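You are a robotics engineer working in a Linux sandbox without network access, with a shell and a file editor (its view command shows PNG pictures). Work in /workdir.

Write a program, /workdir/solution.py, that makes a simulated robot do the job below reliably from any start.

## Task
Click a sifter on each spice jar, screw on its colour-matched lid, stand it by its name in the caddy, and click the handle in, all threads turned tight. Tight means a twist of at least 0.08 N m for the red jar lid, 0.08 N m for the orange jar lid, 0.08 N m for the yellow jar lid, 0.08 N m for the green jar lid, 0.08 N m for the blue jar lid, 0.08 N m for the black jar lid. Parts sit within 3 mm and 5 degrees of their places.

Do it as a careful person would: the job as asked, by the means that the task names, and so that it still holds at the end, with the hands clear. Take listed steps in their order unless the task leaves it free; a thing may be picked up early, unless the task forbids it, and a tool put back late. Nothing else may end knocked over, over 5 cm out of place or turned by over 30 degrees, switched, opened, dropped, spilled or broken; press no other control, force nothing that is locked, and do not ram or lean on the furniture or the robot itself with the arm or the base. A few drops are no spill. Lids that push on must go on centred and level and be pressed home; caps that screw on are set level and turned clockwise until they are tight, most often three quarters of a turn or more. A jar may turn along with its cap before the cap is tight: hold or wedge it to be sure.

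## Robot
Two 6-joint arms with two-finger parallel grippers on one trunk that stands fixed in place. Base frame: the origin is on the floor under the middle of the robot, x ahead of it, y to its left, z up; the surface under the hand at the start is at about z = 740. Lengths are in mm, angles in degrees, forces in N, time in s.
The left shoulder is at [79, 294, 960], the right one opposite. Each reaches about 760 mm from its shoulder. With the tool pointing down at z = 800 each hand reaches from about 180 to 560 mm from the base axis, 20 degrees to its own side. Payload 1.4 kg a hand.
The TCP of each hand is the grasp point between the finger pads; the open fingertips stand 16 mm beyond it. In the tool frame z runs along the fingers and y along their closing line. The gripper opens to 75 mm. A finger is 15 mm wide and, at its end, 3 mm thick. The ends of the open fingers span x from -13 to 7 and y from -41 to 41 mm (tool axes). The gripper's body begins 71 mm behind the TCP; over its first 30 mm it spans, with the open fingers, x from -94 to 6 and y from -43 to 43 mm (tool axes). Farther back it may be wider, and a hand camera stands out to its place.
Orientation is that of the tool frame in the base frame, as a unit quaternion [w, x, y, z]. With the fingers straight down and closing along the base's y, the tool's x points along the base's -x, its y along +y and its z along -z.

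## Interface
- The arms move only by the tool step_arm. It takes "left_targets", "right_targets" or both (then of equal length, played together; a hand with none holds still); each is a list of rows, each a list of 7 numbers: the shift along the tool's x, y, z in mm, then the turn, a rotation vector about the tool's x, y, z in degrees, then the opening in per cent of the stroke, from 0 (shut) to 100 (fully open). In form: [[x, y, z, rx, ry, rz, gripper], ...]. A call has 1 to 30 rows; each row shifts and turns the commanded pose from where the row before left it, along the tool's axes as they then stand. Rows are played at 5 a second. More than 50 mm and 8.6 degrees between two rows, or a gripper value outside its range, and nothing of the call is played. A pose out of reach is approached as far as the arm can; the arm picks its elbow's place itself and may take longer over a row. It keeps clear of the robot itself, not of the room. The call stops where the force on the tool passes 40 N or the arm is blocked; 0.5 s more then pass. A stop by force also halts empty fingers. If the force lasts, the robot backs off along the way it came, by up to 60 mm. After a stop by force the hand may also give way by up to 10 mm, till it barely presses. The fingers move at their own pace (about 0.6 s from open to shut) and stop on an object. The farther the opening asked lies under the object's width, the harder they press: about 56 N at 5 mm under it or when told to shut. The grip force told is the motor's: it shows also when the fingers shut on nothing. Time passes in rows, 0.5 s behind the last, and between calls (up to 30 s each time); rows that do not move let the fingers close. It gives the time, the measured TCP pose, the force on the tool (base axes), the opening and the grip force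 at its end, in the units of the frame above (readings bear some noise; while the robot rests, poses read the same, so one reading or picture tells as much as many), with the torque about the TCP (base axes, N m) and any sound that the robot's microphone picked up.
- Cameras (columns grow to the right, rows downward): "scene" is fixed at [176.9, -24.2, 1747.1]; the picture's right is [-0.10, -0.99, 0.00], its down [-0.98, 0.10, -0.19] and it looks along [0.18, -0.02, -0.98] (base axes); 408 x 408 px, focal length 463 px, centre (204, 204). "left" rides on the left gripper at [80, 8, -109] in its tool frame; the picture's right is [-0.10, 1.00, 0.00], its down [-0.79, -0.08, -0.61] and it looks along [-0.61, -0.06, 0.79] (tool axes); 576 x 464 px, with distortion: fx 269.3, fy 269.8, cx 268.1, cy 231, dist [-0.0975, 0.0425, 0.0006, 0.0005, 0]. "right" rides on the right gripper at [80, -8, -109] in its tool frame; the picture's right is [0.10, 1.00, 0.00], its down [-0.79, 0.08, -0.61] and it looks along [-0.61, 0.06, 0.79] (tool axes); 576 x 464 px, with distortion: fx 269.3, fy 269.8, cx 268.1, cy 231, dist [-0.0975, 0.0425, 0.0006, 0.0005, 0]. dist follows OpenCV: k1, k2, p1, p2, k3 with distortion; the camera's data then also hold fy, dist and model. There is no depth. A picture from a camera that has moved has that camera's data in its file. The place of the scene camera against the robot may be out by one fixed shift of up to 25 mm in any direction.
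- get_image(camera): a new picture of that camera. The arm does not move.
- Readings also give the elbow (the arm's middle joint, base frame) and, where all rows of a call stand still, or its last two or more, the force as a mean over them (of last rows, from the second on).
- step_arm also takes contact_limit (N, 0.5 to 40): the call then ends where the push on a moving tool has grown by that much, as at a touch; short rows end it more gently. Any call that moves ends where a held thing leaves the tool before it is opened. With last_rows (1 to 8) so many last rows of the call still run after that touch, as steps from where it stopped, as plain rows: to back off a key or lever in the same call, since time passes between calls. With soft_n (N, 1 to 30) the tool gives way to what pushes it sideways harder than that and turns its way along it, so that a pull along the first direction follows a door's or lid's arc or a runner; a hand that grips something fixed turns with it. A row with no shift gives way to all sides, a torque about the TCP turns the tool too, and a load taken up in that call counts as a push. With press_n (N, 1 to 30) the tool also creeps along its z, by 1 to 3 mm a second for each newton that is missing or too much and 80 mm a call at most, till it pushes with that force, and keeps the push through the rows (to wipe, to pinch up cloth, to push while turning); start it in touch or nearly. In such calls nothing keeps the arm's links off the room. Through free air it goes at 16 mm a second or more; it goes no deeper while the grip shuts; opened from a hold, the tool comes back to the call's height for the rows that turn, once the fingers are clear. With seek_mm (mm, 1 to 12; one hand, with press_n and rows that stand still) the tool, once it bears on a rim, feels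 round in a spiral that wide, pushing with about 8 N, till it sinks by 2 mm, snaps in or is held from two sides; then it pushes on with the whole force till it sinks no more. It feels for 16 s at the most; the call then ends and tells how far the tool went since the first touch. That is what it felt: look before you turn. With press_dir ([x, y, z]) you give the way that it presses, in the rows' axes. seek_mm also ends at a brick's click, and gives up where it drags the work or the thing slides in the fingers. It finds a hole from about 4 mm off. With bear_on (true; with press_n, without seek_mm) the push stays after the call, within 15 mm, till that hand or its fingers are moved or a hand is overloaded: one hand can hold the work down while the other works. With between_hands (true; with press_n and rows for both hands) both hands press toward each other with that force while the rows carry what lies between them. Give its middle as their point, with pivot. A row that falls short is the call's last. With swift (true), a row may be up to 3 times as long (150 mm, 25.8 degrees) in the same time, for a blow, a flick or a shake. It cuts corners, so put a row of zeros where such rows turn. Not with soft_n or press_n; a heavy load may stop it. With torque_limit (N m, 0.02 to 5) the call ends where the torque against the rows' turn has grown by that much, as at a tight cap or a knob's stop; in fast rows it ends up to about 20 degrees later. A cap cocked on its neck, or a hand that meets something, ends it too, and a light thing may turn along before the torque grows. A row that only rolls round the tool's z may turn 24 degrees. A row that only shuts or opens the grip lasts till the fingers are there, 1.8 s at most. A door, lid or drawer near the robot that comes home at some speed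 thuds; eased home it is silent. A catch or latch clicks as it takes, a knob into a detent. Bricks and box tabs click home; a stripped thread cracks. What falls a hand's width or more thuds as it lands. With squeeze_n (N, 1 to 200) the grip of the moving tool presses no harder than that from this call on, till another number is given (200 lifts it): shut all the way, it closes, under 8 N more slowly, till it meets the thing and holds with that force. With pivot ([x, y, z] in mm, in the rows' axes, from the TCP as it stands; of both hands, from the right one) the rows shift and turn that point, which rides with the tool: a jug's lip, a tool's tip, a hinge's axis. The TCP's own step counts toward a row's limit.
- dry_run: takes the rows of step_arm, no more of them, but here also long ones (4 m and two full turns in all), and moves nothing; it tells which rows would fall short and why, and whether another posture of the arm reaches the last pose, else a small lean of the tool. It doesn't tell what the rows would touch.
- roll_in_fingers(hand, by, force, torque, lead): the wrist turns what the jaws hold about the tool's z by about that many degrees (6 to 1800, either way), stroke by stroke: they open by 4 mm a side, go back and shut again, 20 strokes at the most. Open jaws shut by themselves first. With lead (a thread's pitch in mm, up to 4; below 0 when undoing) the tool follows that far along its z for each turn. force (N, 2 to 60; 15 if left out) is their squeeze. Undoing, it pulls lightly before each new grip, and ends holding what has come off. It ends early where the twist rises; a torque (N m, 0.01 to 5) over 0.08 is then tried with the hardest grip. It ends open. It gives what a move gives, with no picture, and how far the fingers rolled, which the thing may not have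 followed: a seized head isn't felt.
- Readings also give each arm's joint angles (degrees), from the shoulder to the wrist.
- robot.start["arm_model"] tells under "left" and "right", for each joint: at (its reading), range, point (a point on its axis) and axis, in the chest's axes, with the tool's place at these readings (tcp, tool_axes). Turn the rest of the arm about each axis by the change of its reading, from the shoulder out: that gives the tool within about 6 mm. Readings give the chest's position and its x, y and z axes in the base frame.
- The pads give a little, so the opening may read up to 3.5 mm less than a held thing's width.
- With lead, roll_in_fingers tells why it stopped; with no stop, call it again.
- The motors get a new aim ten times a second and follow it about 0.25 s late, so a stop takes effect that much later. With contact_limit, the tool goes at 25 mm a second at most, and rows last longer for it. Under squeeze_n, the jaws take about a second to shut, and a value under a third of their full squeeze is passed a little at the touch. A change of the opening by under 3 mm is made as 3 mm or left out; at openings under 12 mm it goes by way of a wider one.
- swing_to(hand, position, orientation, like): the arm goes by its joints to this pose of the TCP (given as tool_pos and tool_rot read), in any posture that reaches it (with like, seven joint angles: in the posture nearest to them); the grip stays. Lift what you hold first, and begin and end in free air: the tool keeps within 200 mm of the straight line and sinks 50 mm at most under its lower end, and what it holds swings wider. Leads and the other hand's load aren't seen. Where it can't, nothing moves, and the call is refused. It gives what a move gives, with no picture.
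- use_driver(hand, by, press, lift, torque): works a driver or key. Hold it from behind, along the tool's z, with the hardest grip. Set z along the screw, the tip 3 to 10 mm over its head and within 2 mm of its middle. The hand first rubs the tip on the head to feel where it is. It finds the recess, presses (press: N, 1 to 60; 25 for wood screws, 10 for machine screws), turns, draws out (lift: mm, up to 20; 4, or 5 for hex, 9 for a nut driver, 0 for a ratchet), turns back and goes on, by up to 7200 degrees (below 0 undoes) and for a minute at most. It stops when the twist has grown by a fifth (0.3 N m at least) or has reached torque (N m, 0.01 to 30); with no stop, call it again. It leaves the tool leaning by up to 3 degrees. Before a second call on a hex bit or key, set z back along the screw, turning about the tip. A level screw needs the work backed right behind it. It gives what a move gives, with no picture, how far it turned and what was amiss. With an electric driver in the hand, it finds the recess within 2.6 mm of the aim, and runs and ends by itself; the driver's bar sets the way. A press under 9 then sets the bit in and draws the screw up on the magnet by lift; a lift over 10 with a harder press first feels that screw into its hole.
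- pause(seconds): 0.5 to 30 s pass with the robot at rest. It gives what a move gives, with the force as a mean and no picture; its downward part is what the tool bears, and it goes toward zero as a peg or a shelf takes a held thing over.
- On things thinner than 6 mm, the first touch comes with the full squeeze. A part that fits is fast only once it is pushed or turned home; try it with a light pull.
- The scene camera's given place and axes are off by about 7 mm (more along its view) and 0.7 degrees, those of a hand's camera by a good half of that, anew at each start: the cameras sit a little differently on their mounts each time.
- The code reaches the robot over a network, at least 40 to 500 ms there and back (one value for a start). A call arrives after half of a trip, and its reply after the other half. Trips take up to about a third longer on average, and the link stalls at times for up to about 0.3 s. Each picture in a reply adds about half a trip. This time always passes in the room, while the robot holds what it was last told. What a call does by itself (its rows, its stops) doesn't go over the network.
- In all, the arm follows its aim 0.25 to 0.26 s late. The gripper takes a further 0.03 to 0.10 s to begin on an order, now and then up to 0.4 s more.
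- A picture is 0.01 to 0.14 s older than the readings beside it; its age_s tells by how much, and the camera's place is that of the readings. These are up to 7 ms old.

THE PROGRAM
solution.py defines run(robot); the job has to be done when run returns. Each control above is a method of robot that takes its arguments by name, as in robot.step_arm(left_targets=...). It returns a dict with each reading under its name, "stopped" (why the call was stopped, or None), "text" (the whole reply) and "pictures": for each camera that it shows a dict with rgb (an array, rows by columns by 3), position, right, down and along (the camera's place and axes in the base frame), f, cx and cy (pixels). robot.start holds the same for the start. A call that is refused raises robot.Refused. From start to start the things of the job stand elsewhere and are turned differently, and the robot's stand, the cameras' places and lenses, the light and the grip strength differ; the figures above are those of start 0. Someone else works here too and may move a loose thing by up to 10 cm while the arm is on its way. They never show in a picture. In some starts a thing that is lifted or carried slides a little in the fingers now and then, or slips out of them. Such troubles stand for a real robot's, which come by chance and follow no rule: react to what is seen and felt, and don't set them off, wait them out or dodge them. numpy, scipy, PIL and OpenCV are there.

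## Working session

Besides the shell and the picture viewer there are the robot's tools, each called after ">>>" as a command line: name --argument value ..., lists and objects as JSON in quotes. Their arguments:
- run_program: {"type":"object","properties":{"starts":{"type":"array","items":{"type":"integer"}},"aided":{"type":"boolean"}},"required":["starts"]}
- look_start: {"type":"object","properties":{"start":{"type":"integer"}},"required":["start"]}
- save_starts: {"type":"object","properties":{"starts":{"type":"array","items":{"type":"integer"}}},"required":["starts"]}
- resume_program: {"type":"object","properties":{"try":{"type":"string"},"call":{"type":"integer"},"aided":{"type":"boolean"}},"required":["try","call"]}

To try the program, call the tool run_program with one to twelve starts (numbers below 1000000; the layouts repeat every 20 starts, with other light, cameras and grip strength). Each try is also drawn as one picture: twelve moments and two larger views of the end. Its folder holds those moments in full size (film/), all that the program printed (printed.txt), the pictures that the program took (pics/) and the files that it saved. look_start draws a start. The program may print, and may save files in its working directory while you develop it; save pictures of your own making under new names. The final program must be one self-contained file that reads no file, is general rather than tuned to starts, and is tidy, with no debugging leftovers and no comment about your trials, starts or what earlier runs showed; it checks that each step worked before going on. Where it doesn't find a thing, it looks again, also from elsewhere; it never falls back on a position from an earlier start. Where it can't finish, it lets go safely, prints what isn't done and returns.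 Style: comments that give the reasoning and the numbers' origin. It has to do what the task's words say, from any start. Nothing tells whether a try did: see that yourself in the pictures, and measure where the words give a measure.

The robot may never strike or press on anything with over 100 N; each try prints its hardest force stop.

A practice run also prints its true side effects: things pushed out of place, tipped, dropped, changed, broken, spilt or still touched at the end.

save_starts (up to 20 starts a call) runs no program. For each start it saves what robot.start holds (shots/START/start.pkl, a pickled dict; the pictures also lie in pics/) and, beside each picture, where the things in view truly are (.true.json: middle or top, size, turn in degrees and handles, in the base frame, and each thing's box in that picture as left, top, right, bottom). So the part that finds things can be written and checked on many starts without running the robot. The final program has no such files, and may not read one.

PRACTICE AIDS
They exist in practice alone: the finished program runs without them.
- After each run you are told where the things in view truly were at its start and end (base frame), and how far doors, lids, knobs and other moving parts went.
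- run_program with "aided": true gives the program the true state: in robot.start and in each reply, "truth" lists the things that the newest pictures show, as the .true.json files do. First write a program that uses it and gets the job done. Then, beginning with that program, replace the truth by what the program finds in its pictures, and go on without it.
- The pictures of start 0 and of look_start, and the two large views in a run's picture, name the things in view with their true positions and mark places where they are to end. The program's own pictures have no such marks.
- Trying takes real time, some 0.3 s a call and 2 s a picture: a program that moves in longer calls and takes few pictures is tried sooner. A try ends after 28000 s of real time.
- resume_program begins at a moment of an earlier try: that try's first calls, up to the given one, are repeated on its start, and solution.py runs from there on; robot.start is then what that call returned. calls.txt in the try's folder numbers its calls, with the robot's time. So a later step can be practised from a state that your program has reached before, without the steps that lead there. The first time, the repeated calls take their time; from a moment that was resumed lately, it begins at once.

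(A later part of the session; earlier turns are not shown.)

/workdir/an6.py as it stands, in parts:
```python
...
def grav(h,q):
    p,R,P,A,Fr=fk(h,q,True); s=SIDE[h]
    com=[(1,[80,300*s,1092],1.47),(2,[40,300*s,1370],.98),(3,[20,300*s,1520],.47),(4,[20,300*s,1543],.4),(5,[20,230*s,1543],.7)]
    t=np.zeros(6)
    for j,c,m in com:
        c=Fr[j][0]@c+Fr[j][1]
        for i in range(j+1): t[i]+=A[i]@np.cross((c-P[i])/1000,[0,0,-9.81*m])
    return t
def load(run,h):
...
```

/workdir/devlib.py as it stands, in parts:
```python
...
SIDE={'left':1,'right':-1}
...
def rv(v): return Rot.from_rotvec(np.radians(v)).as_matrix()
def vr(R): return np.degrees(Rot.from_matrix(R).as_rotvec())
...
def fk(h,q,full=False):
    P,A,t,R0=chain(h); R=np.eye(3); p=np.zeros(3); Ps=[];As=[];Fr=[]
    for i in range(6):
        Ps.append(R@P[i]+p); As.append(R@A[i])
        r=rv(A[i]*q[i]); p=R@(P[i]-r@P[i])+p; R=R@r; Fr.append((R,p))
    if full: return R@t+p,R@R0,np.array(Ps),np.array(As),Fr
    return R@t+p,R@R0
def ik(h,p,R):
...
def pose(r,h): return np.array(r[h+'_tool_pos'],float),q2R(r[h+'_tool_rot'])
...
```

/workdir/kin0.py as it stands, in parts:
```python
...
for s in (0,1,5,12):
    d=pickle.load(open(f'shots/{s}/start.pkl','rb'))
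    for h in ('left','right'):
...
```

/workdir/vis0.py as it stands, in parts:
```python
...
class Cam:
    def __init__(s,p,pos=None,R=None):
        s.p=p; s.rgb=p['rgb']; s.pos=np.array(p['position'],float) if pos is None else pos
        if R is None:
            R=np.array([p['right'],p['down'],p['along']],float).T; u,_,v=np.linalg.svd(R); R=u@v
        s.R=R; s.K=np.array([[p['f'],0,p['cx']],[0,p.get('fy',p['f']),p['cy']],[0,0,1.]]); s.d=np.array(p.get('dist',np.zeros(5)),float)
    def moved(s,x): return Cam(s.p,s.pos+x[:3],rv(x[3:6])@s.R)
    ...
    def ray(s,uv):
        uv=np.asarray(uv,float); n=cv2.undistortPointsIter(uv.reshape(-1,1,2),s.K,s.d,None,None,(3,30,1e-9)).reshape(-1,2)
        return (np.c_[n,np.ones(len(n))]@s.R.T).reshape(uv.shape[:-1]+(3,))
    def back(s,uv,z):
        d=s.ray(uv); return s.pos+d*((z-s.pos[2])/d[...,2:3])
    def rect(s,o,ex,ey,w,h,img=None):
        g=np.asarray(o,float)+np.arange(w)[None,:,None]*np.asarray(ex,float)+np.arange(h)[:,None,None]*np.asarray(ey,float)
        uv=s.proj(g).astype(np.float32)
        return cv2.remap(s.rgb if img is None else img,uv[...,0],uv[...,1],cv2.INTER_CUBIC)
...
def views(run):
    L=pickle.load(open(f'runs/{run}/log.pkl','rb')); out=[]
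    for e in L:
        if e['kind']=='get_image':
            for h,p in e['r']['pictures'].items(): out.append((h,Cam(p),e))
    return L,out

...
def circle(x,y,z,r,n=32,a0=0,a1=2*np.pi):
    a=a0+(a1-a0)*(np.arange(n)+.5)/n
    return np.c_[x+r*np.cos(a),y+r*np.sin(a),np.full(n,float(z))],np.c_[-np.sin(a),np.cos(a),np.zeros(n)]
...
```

View /workdir/v/a.png

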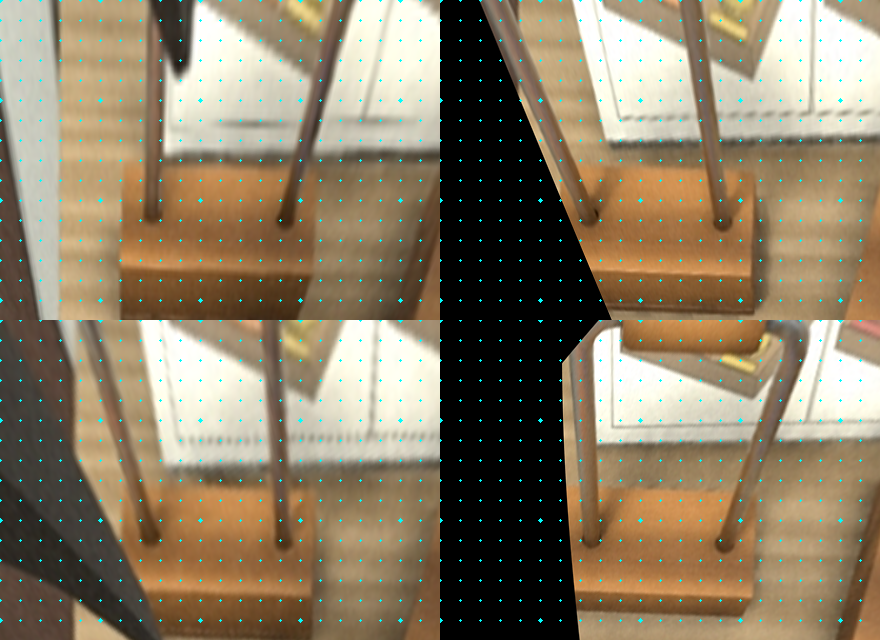

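```bash
cd /workdir; cat > an9.py <<'E'
from vis0 import *
L,V=views('004_start0'); res=pickle.load(open('runs/004_start0/poses.pkl','rb'))
def cam(ei):
    h,c,e=[v for v in V if v[2]['n']==ei][0]; return c.moved([r for r in res if r['ei']==ei][0]['x'])
ims=[]
a=np.array([2.5,66,0])/66.05
for ei in (5,52,41):
    c=cam(ei)
    im=c.rect(np.array([570.2,191.5,890])+60*a,-a/3,[0,0,-1/3],360,480)[:,:,::-1].copy()
    for u in range(0,360,30):
        for v in range(0,480,30): cv2.circle(im,(u,v),1+(u==180 and v%150==0),(255,255,0),-1)
    ims.append(im)
top=np.hstack(ims); ims=[]
c=cam(60)
for xy in ((397,-361),(343,-175)):
    p=np.array([*xy,830.]); d=p-c.pos; d[2]=0; d/=np.linalg.norm(d); s=np.array([d[1],-d[0],0]); print(np.degrees(np.arctan2(c.pos[2]-800,np.linalg.norm((p-c.pos)[:2]))))
    im=c.rect(p-22.5*d-54*s+[0,0,40],s/5,[0,0,-1/3.5],540,480)[:,:,::-1].copy()
    for r,z,col in ((22.5,740,0),(22.5,775,0),(22.5,797,0),(19,803,1),(19,811,1),(17,820,2),(15,820,2)):
        P,_=circle(*xy,z,r,40); ray=P-c.pos; t=((p-22.5*d-c.pos)@d)/(ray@d); Q=c.pos+ray*t[:,None]-(p-22.5*d-54*s+[0,0,40])
        for u,v in zip(Q@s*5,-Q[:,2]*3.5): cv2.circle(im,(int(u),int(v)),1,[(255,255,0),(255,0,255),(0,0,255)][col],-1)
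    ims.append(im)
cv2.imwrite('v/a.png',np.vstack([top,np.hstack(ims)]))
E
python3 an9.py
```

```text
36.39391708496144
60.35458905020164
```

View /workdir/v/a.png

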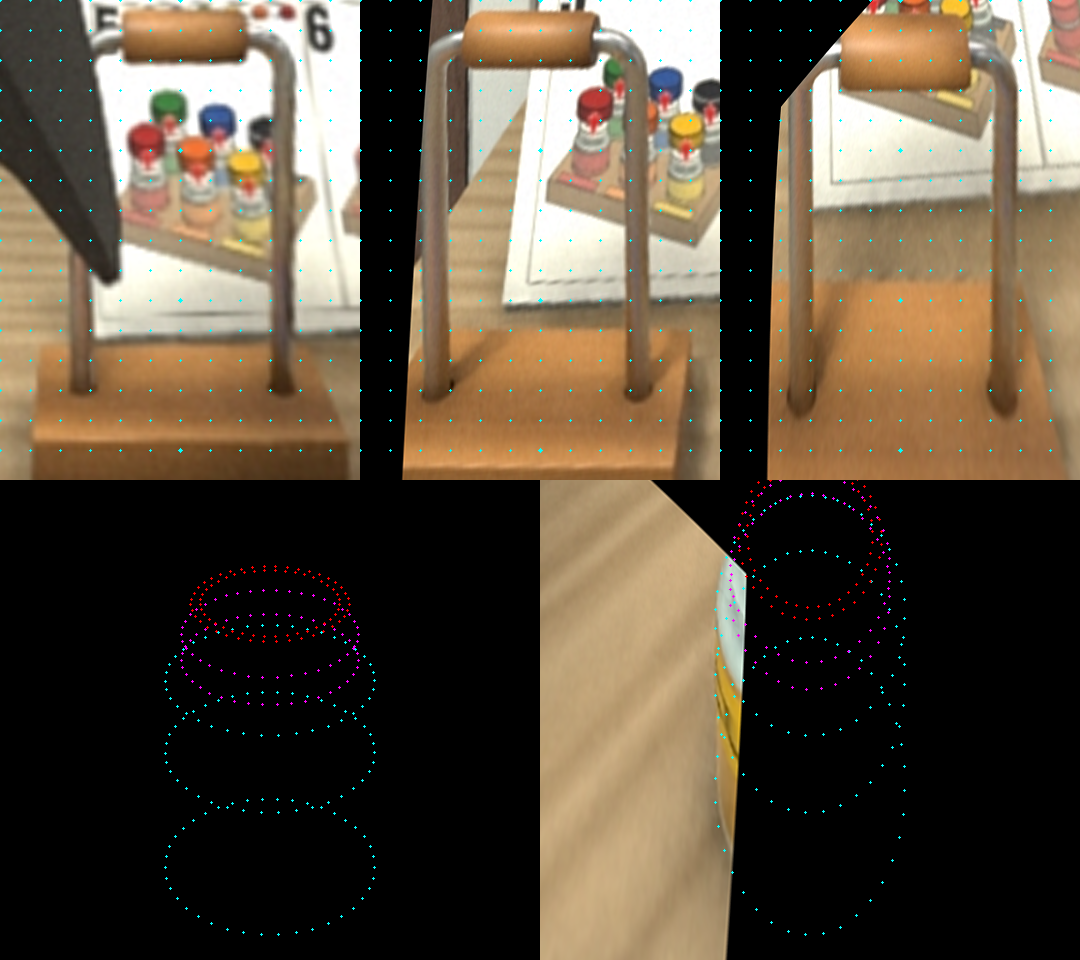

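```bash
cd /workdir; cat > an9.py <<'E'
from vis0 import *
L,V=views('004_start0'); res=pickle.load(open('runs/004_start0/poses.pkl','rb'))
def cam(ei):
    h,c,e=[v for v in V if v[2]['n']==ei][0]; return c.moved([r for r in res if r['ei']==ei][0]['x'])
ims=[]
for ei,xy in ((62,(397,-361)),(62,(343,-175)),(64,(343,-175))):
    c=cam(ei); p=np.array([*xy,785.]); f=p-c.pos; D=np.linalg.norm(f); f/=D; s=np.cross(f,[0,0,1]); s/=np.linalg.norm(s); dn=np.cross(f,s); k=6
    im=c.rect(p-35*s-55*dn,s/k,dn/k,70*k,110*k)[:,:,::-1].copy()
    for r,z,col in ((22.5,740,0),(22.5,775,0),(22.5,797,0),(19,803,1),(19,811,1),(17,820,2),(15,820,2)):
        P,_=circle(*xy,z,r,30); ray=P-c.pos; Q=c.pos+ray*(D/(ray@f))[:,None]-(p-35*s-55*dn)
        for u,v in zip(Q@s*k,Q@dn*k): cv2.circle(im,(int(u),int(v)),1,[(255,255,0),(255,0,255),(0,0,255)][col],-1)
    ims.append(im)
cv2.imwrite('v/a.png',np.hstack(ims))
ims=[]
for s in range(20):
    d=pickle.load(open(f'shots/{s}/start.pkl','rb')); c=Cam(d['pictures']['scene'])
    im=c.rect([860,360,760],[0,-1.25,0],[-1.25,0,0],360,300)[:,:,::-1].copy()
    for u in range(48,360,80):
        for v in range(48,300,80): cv2.circle(im,(u,v),1,(255,255,0),-1)
    cv2.putText(im,str(s),(3,16),0,.6,(0,0,255),2); ims.append(im)
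cv2.imwrite('v/b.png',np.vstack([np.hstack(ims[i:i+5]) for i in range(0,20,5)]))
E
python3 an9.py
```

```text
(no output)
```

View /workdir/v/a.png

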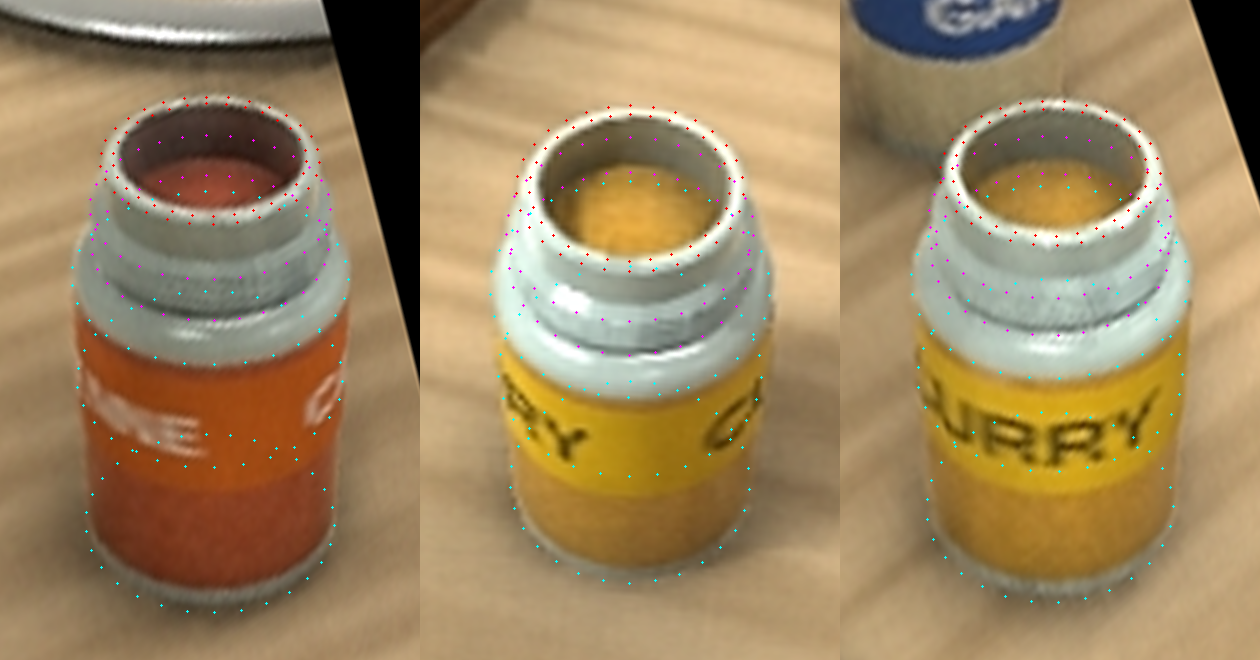

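View /workdir/v/b.png

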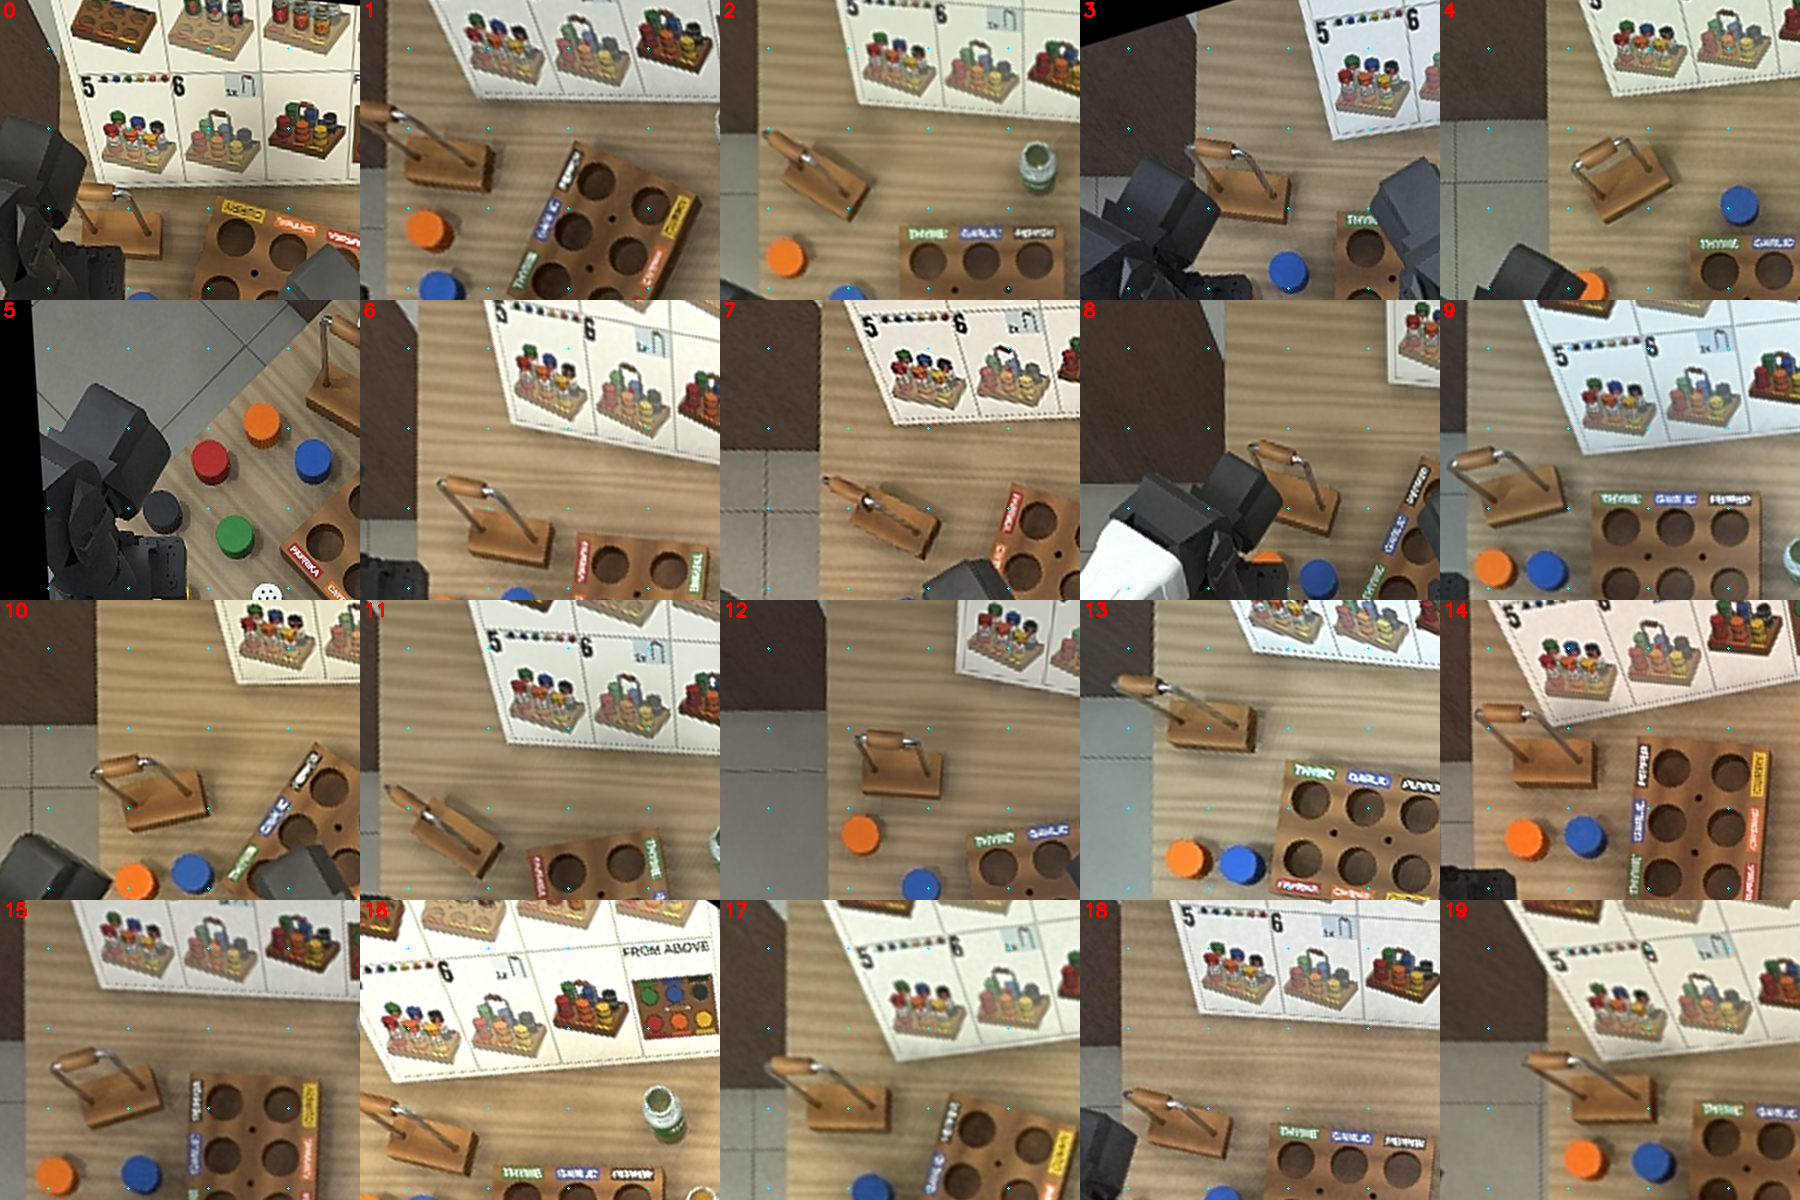

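```bash
cd /workdir
cat > an10.py <<'E'
from vis0 import *
np.set_printoptions(precision=3,suppress=True,linewidth=220)
for h in SIDE:
    M=[]
    for s in range(20):
        d=pickle.load(open(f'shots/{s}/start.pkl','rb')); c=Cam(d['pictures'][h]); p,R=pose(d,h)
        M.append(np.r_[R.T@(c.pos-p),vr(R.T@c.R)])
    M=np.array(M); print(h,M.mean(0),M.std(0))
    M=[]
    for run in ('004_start0','004_start11'):
        for hh,c,e in views(run)[1]:
            if hh==h: p,R=pose(e['last'],h); M.append(np.r_[R.T@(c.pos-p),vr(R.T@c.R)])
    M=np.array(M); print(h,np.median(M,0),M.std(0)); print(rv(np.median(M,0)[3:]).T)
for run in ('004_start0','004_start11'):
    L,V=views(run)
    for h in SIDE:
        qp=None;A=[]
        for e in L:
            if e['kind']=='step_arm' and h+'_targets' in e['kw']:
                q=ik(h,*pose(e['r'],h)); qc=ik(h,*e['cmd'][h])
                if qp is not None: A.append(np.r_[qc-qp,q-qc])
                qp=qc
        A=np.array(A)
        print(run,h,' '.join('J%d +:%.2f(%.2f) -:%.2f(%.2f)'%(j+1,*[f(A[m,6+j]) for m in (A[:,j]>3,A[:,j]<-3) for f in (np.mean,np.std)]) for j in range(6)))
E
python3 an10.py
```

```text
left [  80.154    7.853 -109.298  -28.446  -31.389   91.742] [0.448 0.335 0.384 0.087 0.073 0.056]
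left [  80.319    7.498 -109.466  -28.427  -31.38    91.712] [0.378 0.311 0.216 0.102 0.084 0.073]
[[-0.097  0.995  0.001]
 [-0.787 -0.076 -0.612]
 [-0.609 -0.06   0.791]]
right [  79.722   -7.897 -109.694  -30.584  -27.726   81.08 ] [0.65  0.514 0.643 0.058 0.057 0.07 ]
right [  79.428   -8.3   -109.738  -30.538  -27.694   81.095] [0.429 0.605 0.231 0.08  0.102 0.042]
[[ 0.098  0.995  0.   ]
 [-0.787  0.077 -0.612]
 [-0.609  0.06   0.791]]
004_start0 left J1 +:-0.26(0.10) -:0.21(0.09) J2 +:-0.60(0.37) -:0.58(0.45) J3 +:-0.41(0.26) -:0.70(0.34) J4 +:-0.39(0.34) -:0.33(0.31) J5 +:-0.30(0.10) -:0.46(0.29) J6 +:-0.48(0.18) -:0.34(0.12)
004_start0 right J1 +:-0.15(0.15) -:0.19(0.14) J2 +:-0.46(0.23) -:0.76(0.42) J3 +:-0.50(0.57) -:0.44(0.39) J4 +:-0.28(0.45) -:0.37(0.29) J5 +:-0.42(0.22) -:0.35(0.36) J6 +:-0.36(0.13) -:0.39(0.13)
004_start11 left J1 +:-0.33(0.13) -:0.18(0.19) J2 +:-0.59(0.41) -:0.67(0.52) J3 +:-0.45(0.20) -:0.47(0.37) J4 +:-0.20(0.45) -:0.49(0.35) J5 +:-0.48(0.17) -:0.20(0.29) J6 +:-0.48(0.22) -:0.42(0.13)
004_start11 right J1 +:-0.21(0.12) -:0.22(0.21) J2 +:-0.56(0.32) -:0.61(0.68) J3 +:-0.35(0.73) -:0.37(0.50) J4 +:-0.03(0.45) -:0.33(0.38) J5 +:-0.38(0.23) -:0.37(0.26) J6 +:-0.38(0.13) -:0.36(0.19)
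```

```bash
cd /workdir; cat > an11.py <<'E'
from vis0 import *
np.set_printoptions(precision=2,suppress=True,linewidth=220)
for run in ('004_start0','004_start11'):
    L,V=views(run)
    for h in SIDE:
        B=[]
        for hh,c,e in V:
            if hh==h:
                p,R=pose(e['last'],h); B.append(p-(c.pos-R@[80,8*SIDE[h],-109.4]))
        B=np.array(B); print(run,h,'bias',B.mean(0),B.std(0))
        A=[]
        for e in L:
            if e['kind']=='step_arm' and h+'_targets' in e['kw'] and h+'_mean force' in e['r']:
                p,R=pose(e['r'],h); q=ik(h,p-B.mean(0),R); qc=ik(h,*e['cmd'][h]); _,_,P,Ax,_=fk(h,q,True)
                F=np.array(e['r'][h+'_mean force']); T=np.array(e['r'][h+'_torque'])
                A.append(np.r_[q-qc,[Ax[i]@(np.cross((p-P[i])/1000,F)+T) for i in range(6)]])
        A=np.array(A)
        print('   ',' '.join('J%d kp %.0f off %.2f r %.2f|'%(j+1,np.polyfit(np.radians(A[:,j]),A[:,6+j],1)[0],np.polyfit(A[:,j],A[:,6+j],1)[1],np.corrcoef(A[:,j],A[:,6+j])[0,1]) for j in range(6)))
E
python3 an11.py
```

```text
004_start0 left bias [ 0.62 -0.14  0.05] [0.19 0.22 0.17]
    J1 kp 15 off 0.03 r 0.47| J2 kp -12 off -0.03 r -0.60| J3 kp 56 off -0.18 r 0.83| J4 kp -41 off 0.17 r -0.66| J5 kp -0 off -0.03 r -0.01| J6 kp 2 off 0.01 r 0.30|
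004_start0 right bias [-0.54  0.3  -0.54] [0.2  0.23 0.15]
    J1 kp 6 off 0.08 r 0.15| J2 kp -19 off 0.14 r -0.76| J3 kp 52 off 0.51 r 0.84| J4 kp -36 off 0.26 r -0.56| J5 kp -1 off -0.02 r -0.14| J6 kp 5 off -0.00 r 0.46|
004_start11 left bias [0.45 0.59 0.08] [0.17 0.19 0.16]
    J1 kp 22 off 0.01 r 0.56| J2 kp -15 off 0.03 r -0.63| J3 kp 55 off 0.07 r 0.73| J4 kp -24 off 0.30 r -0.39| J5 kp -4 off -0.03 r -0.43| J6 kp 5 off -0.00 r 0.56|
004_start11 right bias [-0.33 -0.72 -0.59] [0.23 0.27 0.14]
    J1 kp 13 off 0.03 r 0.44| J2 kp -15 off 0.14 r -0.70| J3 kp 38 off 0.47 r 0.71| J4 kp -16 off 0.15 r -0.23| J5 kp -1 off -0.02 r -0.17| J6 kp 4 off -0.01 r 0.40|
```

```bash
cd /workdir; mkdir -p src; cat > src/a_geom.py <<'E'
import itertools

import cv2
import numpy as np
from scipy import ndimage

SIDE = {"left": 1, "right": -1}
TABLE = 740.0
UP = np.array([0.0, 0.0, 1.0])


# --------------------------------------------------------------------------
# Poses: 4 x 4 matrices, mm and degrees
# --------------------------------------------------------------------------

def rot(vector):
    return cv2.Rodrigues(np.radians(np.asarray(vector, float)))[0]


def rotvec(matrix):
    """Rotation vector of a matrix, exact for tiny turns too."""
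    skew = np.array([matrix[2, 1] - matrix[1, 2], matrix[0, 2] - matrix[2, 0],
                     matrix[1, 0] - matrix[0, 1]]) / 2
    sine, cosine = np.linalg.norm(skew), (np.trace(matrix) - 1) / 2
    if cosine < -0.9:
        return np.degrees(cv2.Rodrigues(np.ascontiguousarray(matrix))[0].ravel())
    return np.degrees(skew * (np.arctan2(sine, cosine) / sine if sine > 1e-12 else 1))


def frame(position=(0, 0, 0), turn=(0, 0, 0)):
    pose = np.eye(4)
    pose[:3, :3] = turn if np.ndim(turn) == 2 else rot(turn)
    pose[:3, 3] = position
    return pose


def inverse(pose):
    return frame(-pose[:3, :3].T @ pose[:3, 3], pose[:3, :3].T)


def carry(pose, points):
    return np.asarray(points, float) @ pose[:3, :3].T + pose[:3, 3]


def shifted(pose, shift):
    return frame(shift) @ pose


def raised(pose, height):
    return shifted(pose, UP * height)


def twist(start, end):
    """Shift and turn from one pose to another, in base axes."""
    return np.r_[end[:3, 3] - start[:3, 3], rotvec(end[:3, :3] @ start[:3, :3].T)]


def nudged(pose, step):
    return frame(pose[:3, 3] + step[:3], rot(step[3:]) @ pose[:3, :3])


def line(start, end, mm=25.0, degrees=7.0):
    """Evenly spaced poses after start, up to and including end."""
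    step = twist(start, end)
    count = int(max(1, np.ceil(np.linalg.norm(step[:3]) / mm),
                    np.ceil(np.linalg.norm(step[3:]) / degrees)))
    return [nudged(start, step * (i + 1) / count) for i in range(count)]


def pointing(position, heading=0.0, pitch=0.0, roll=0.0):
    """Tool pose: fingers down, leaned by pitch toward heading, rolled about themselves."""
    down = np.diag([-1.0, 1.0, -1.0])
    return frame(position, rot([0, 0, heading]) @ rot([0, -pitch, 0]) @ down @ rot([0, 0, roll]))


def bearing(vector):
    return np.degrees(np.arctan2(vector[1], vector[0]))


def wrapped(angle, period=360.0):
    return (angle + period / 2) % period - period / 2


def lean_of(pose):
    return np.degrees(np.arccos(np.clip(pose[2, 2], -1, 1)))


def apart(a, b):
    """Distance in the table's plane between two poses or points."""
    a, b = (np.asarray(v)[:2, 3] if np.ndim(v) == 2 else np.asarray(v)[:2] for v in (a, b))
    return float(np.linalg.norm(a - b))


# --------------------------------------------------------------------------
# The arm's nominal geometry: robot.start["arm_model"] turned to zero angles
# --------------------------------------------------------------------------

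JOINT_RANGE = np.array([[-148, 173], [-88, 118], [2, 175], [-88, 88], [2, 178], [-118, 118]], float)
UPPER_ARM, FOREARM, WRIST = 264.0, np.hypot(60, 245), 74.0
ELBOW_BEND = np.arctan2(60, 245)            # the forearm is cranked by 60 mm
TCP_FROM_WRIST = np.array([44.0, 0.0, 166.3])
# Link, centre of mass (x, inward, z at zero angles) and kg: rough figures, which only
# shape how the sag varies with posture; its size is estimated from the pictures.
MASSES = ((1, (80, 0, 1092), 1.47), (2, (40, 0, 1370), 0.98), (3, (20, 0, 1520), 0.47),
          (4, (20, 0, 1543), 0.4), (5, (20, 70, 1543), 0.7))


class Chain:
    def __init__(self, hand):
        side = self.side = SIDE[hand]
        self.foot = np.array([60.0, 300.0 * side, 960.0])
        self.points = np.array([[x, 300 * side, z] for x, z in (
            (60, 919), (80, 960), (80, 1224), (20, 1469), (20, 1543), (20, 1543))], float)
        self.axes = np.array([[0, 0, -side], [0, 1, 0], [0, 1, 0], [0, 1, 0],
                              [-side, 0, 0], [0, 1, 0]], float)
        self.home = frame([64, 133.7 * side, 1543],
                          np.array([[1, 0, 0], [0, 0, -side], [0, side, 0]], float))

    def links(self, q):
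        pose, poses = np.eye(4), []
        for point, axis, angle in zip(self.points, self.axes, q):
            turn = rot(axis * angle)
            pose = pose @ frame(point - turn @ point, turn)
            poses.append(pose)
        return poses

    def tool(self, q):
        return self.links(q)[-1] @ self.home

    def joint_lines(self, q):
        """A point on each joint's axis and its direction, and the links' poses."""
        links = self.links(q)
        points = np.array([carry(pose, p) for pose, p in zip(links, self.points)])
        axes = np.array([pose[:3, :3] @ a for pose, a in zip(links, self.axes)])
        return points, axes, links

    def torques(self, q, force, point):
        """Joint torques (N m) that a force at a point gives."""
        points, axes, _ = self.joint_lines(q)
        return (axes * np.cross((point - points) / 1000, force)).sum(1)

    def gravity(self, q):
        points, axes, links = self.joint_lines(q)
        total = np.zeros(6)
        for link, (x, inward, z), mass in MASSES:
            arm = (carry(links[link], [x, (300 - inward) * self.side, z]) - points) / 1000
            total[:link + 1] += (9.81 * mass * (axes[:, 1] * arm[:, 0] - axes[:, 0] * arm[:, 1]))[:link + 1]
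        return total

    def solve(self, pose):
        """Joint angles (elbow up) for a tool pose, or None where it is too far."""
        turn = pose[:3, :3]
        wrist = pose[:3, 3] - turn @ TCP_FROM_WRIST - self.foot
        swing = np.arctan2(wrist[1], wrist[0])
        ahead = np.array([np.cos(swing), np.sin(swing), 0])
        aside = np.array([-ahead[1], ahead[0], 0])
        fingers = turn[:, 2]
        pitch = np.arctan2(fingers @ ahead, fingers[2]) % (2 * np.pi)
        out = wrist @ ahead - 20 - WRIST * np.sin(pitch)
        high = wrist[2] - WRIST * np.cos(pitch)
        cosine = (out ** 2 + high ** 2 - UPPER_ARM ** 2 - FOREARM ** 2) / (2 * UPPER_ARM * FOREARM)
        if abs(cosine) > 1:
            return None
        bend = np.arccos(cosine)
        shoulder = np.arctan2(out, high) - np.arctan2(FOREARM * np.sin(bend), UPPER_ARM + FOREARM * cosine)
        elbow = bend + ELBOW_BEND
        pitch_axis = np.cos(pitch) * ahead - np.sin(pitch) * UP
        roll = np.arctan2(pitch_axis @ turn[:, 1], pitch_axis @ turn[:, 0])
        return np.degrees([-self.side * swing, shoulder, elbow, pitch - shoulder - elbow,
                           np.pi / 2 + self.side * np.arcsin(np.clip(fingers @ aside, -1, 1)),
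                           self.side * roll])


def slack(q):
    """Degrees to the nearest joint limit. A straight elbow counts as one, at half weight,
    since the last degrees before it gain no reach and make the arm hard to steer."""
    if q is None:
        return -90.0
    return min((q - JOINT_RANGE[:, 0]).min(), (JOINT_RANGE[:, 1] - q).min(),
               (q[2] - np.degrees(ELBOW_BEND)) / 2)
E
cat > src/b_belief.py <<'E'


# --------------------------------------------------------------------------
# Belief: one Kalman filter over the arms' errors, the cameras' and all places
# --------------------------------------------------------------------------

class Belief:
    def __init__(self):
        self.mean = np.zeros(0)
        self.cov = np.zeros((0, 0))

    def add(self, spread, mean=0.0):
        spread = np.asarray(spread, float)
        index = np.arange(len(self.mean), len(self.mean) + len(spread))
        self.mean = np.r_[self.mean, np.zeros(len(spread))]
        self.cov = np.pad(self.cov, (0, len(spread)))
        self.reset(index, spread, mean)
        return index

    def reset(self, index, spread, mean=0.0):
        self.mean[index] = mean
        self.cov[index] = 0
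        self.cov[:, index] = 0
        self.cov[index, index] = np.square(spread)

    def loosen(self, index, spread):
        self.cov[index, index] += np.square(spread)

    def fade(self, index, keep, spread):
        """Let values that wander about zero lose all but the share keep of what was known."""
        self.mean[index] *= keep
        self.cov[index] *= keep[:, None]
        self.cov[:, index] *= keep
        self.loosen(index, np.sqrt(1 - keep ** 2) * spread)

    def slopes(self, pose_of, index):
        """How a pose (a function of the values) shifts and turns with each value."""
        pose, result = pose_of(self.mean), np.zeros((6, len(self.mean)))
        for i in index:
            values = self.mean.copy()
            values[i] += 1e-3
            result[:, i] = twist(pose, pose_of(values)) / 1e-3
        return result


class Thing:
    """A rigid thing: a rough pose, in the base frame or in a hand, and a correction to it.
    Its origin is the middle of its underside."""

    ON_TABLE = np.array([1, 1, 0.01, 0.01, 0.01, 1])

    def __init__(self, belief, kind, colour=None):
        self.belief, self.kind, self.colour = belief, kind, colour
        self.index = belief.add(np.zeros(6))
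        self.rough = None       # None while its place is unknown
        self.holder = None
        self.top = None         # of a jar: None, "sifter" or "lid"

    def __str__(self):
        return " ".join(filter(None, (self.colour, self.kind)))

    def stand(self, x, y, yaw=0.0, spread=2.0, z=TABLE):
        self.put(frame([x, y, z], [0, 0, yaw]), self.ON_TABLE * spread)

    def put(self, pose, spread, holder=None):
        self.rough, self.holder = pose, holder
        self.belief.reset(self.index, spread)

    def local(self, values=None):
        values = self.belief.mean if values is None else values
        return nudged(self.rough, values[self.index])

    def pose(self, values=None):
        local = self.local(values)
        return local if self.holder is None else self.holder.pose(values) @ local

    @property
    def at(self):
        return self.pose()[:3, 3]

    @property
    def depends_on(self):
        return self.index if self.holder is None else np.r_[self.index, self.holder.index]


# --------------------------------------------------------------------------
# Cameras
# --------------------------------------------------------------------------

def given_pose(picture):
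    u, _, v = np.linalg.svd(np.array([picture["right"], picture["down"], picture["along"]], float).T)
    return frame(picture["position"], u @ v)


class View:
    """A picture with its lens and the best known pose of its camera."""

    def __init__(self, picture, pose):
        self.rgb = np.ascontiguousarray(picture["rgb"])
        self.smooth = cv2.GaussianBlur(self.rgb.astype(np.float32), (0, 0), 0.6)
        self.focal = np.array([picture["f"], picture.get("fy", picture["f"])], float)
        self.centre = np.array([picture["cx"], picture["cy"]], float)
        self.dist = np.array(picture.get("dist", np.zeros(5)), float)
        self.pose = pose
        self.hidden = np.zeros(self.rgb.shape[:2], np.uint8)

    @property
    def eye(self):
        return self.pose[:3, 3]

    def project(self, points):
        local = (np.asarray(points, float) - self.eye) @ self.pose[:3, :3]
        depth = np.maximum(local[..., 2], 1.0)
        x, y = np.clip(local[..., 0] / depth, -3, 3), np.clip(local[..., 1] / depth, -3, 3)
        k1, k2, p1, p2, k3 = self.dist
        r = x * x + y * y
        gain = 1 + r * (k1 + r * (k2 + r * k3))
        return np.stack([x * gain + 2 * p1 * x * y + p2 * (r + 2 * x * x),
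                         y * gain + p1 * (r + 2 * y * y) + 2 * p2 * x * y], -1) * self.focal + self.centre

    def sample(self, pixels, image=None):
        image = self.smooth if image is None else image
        pixels = np.asarray(pixels, np.float32)
        grid = pixels.reshape(-1, pixels.shape[-2], 2)
        values = cv2.remap(image, grid[..., 0], grid[..., 1], cv2.INTER_LINEAR,
                           borderMode=cv2.BORDER_REPLICATE)
        return values.reshape(pixels.shape[:-1] + image.shape[2:])

    def shows(self, pixels, border=3):
        height, width = self.hidden.shape
        inside = ((pixels > border) & (pixels < [width - 1 - border, height - 1 - border])).all(-1)
        return inside & (self.sample(pixels, self.hidden) == 0)

    def hide(self, corners, grow):
        """Mask the convex body with these corners."""
        mix = np.linspace(0, 1, 5)[:, None, None, None]
        points = (mix * corners[:, None] + (1 - mix) * corners[None]).reshape(-1, 3)
        points = points[(points - self.eye) @ self.pose[:3, 2] > 10]
        if len(points):
            hull = cv2.convexHull(np.clip(self.project(points), -3000, 3000).astype(np.int32))
            cv2.fillConvexPoly(self.hidden, hull, 255)
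            cv2.polylines(self.hidden, [hull], True, 255, 2 * grow + 1)
E
python3 - <<'E'
import sys; sys.path.insert(0,'/workdir')
exec(open('/workdir/src/a_geom.py').read())
import devlib
for h in SIDE:
    c=Chain(h); q=np.array([20,30,80,40,70,33.]); print(c.solve(c.tool(q)), c.tool(q)[:3,3]-devlib.fk(h,q)[0], c.gravity(q))
import an6; print(an6.grav('right',q))
E
```

```text
[20. 30. 80. 40. 70. 33.] [0. 0. 0.] [ 0.   10.31  6.06  0.74  0.14  0.  ]
[20. 30. 80. 40. 70. 33.] [0. 0. 0.] [ 0.   10.31  6.06  0.74  0.14  0.  ]
[ 0.   10.31  6.06  0.74  0.14  0.  ]
```

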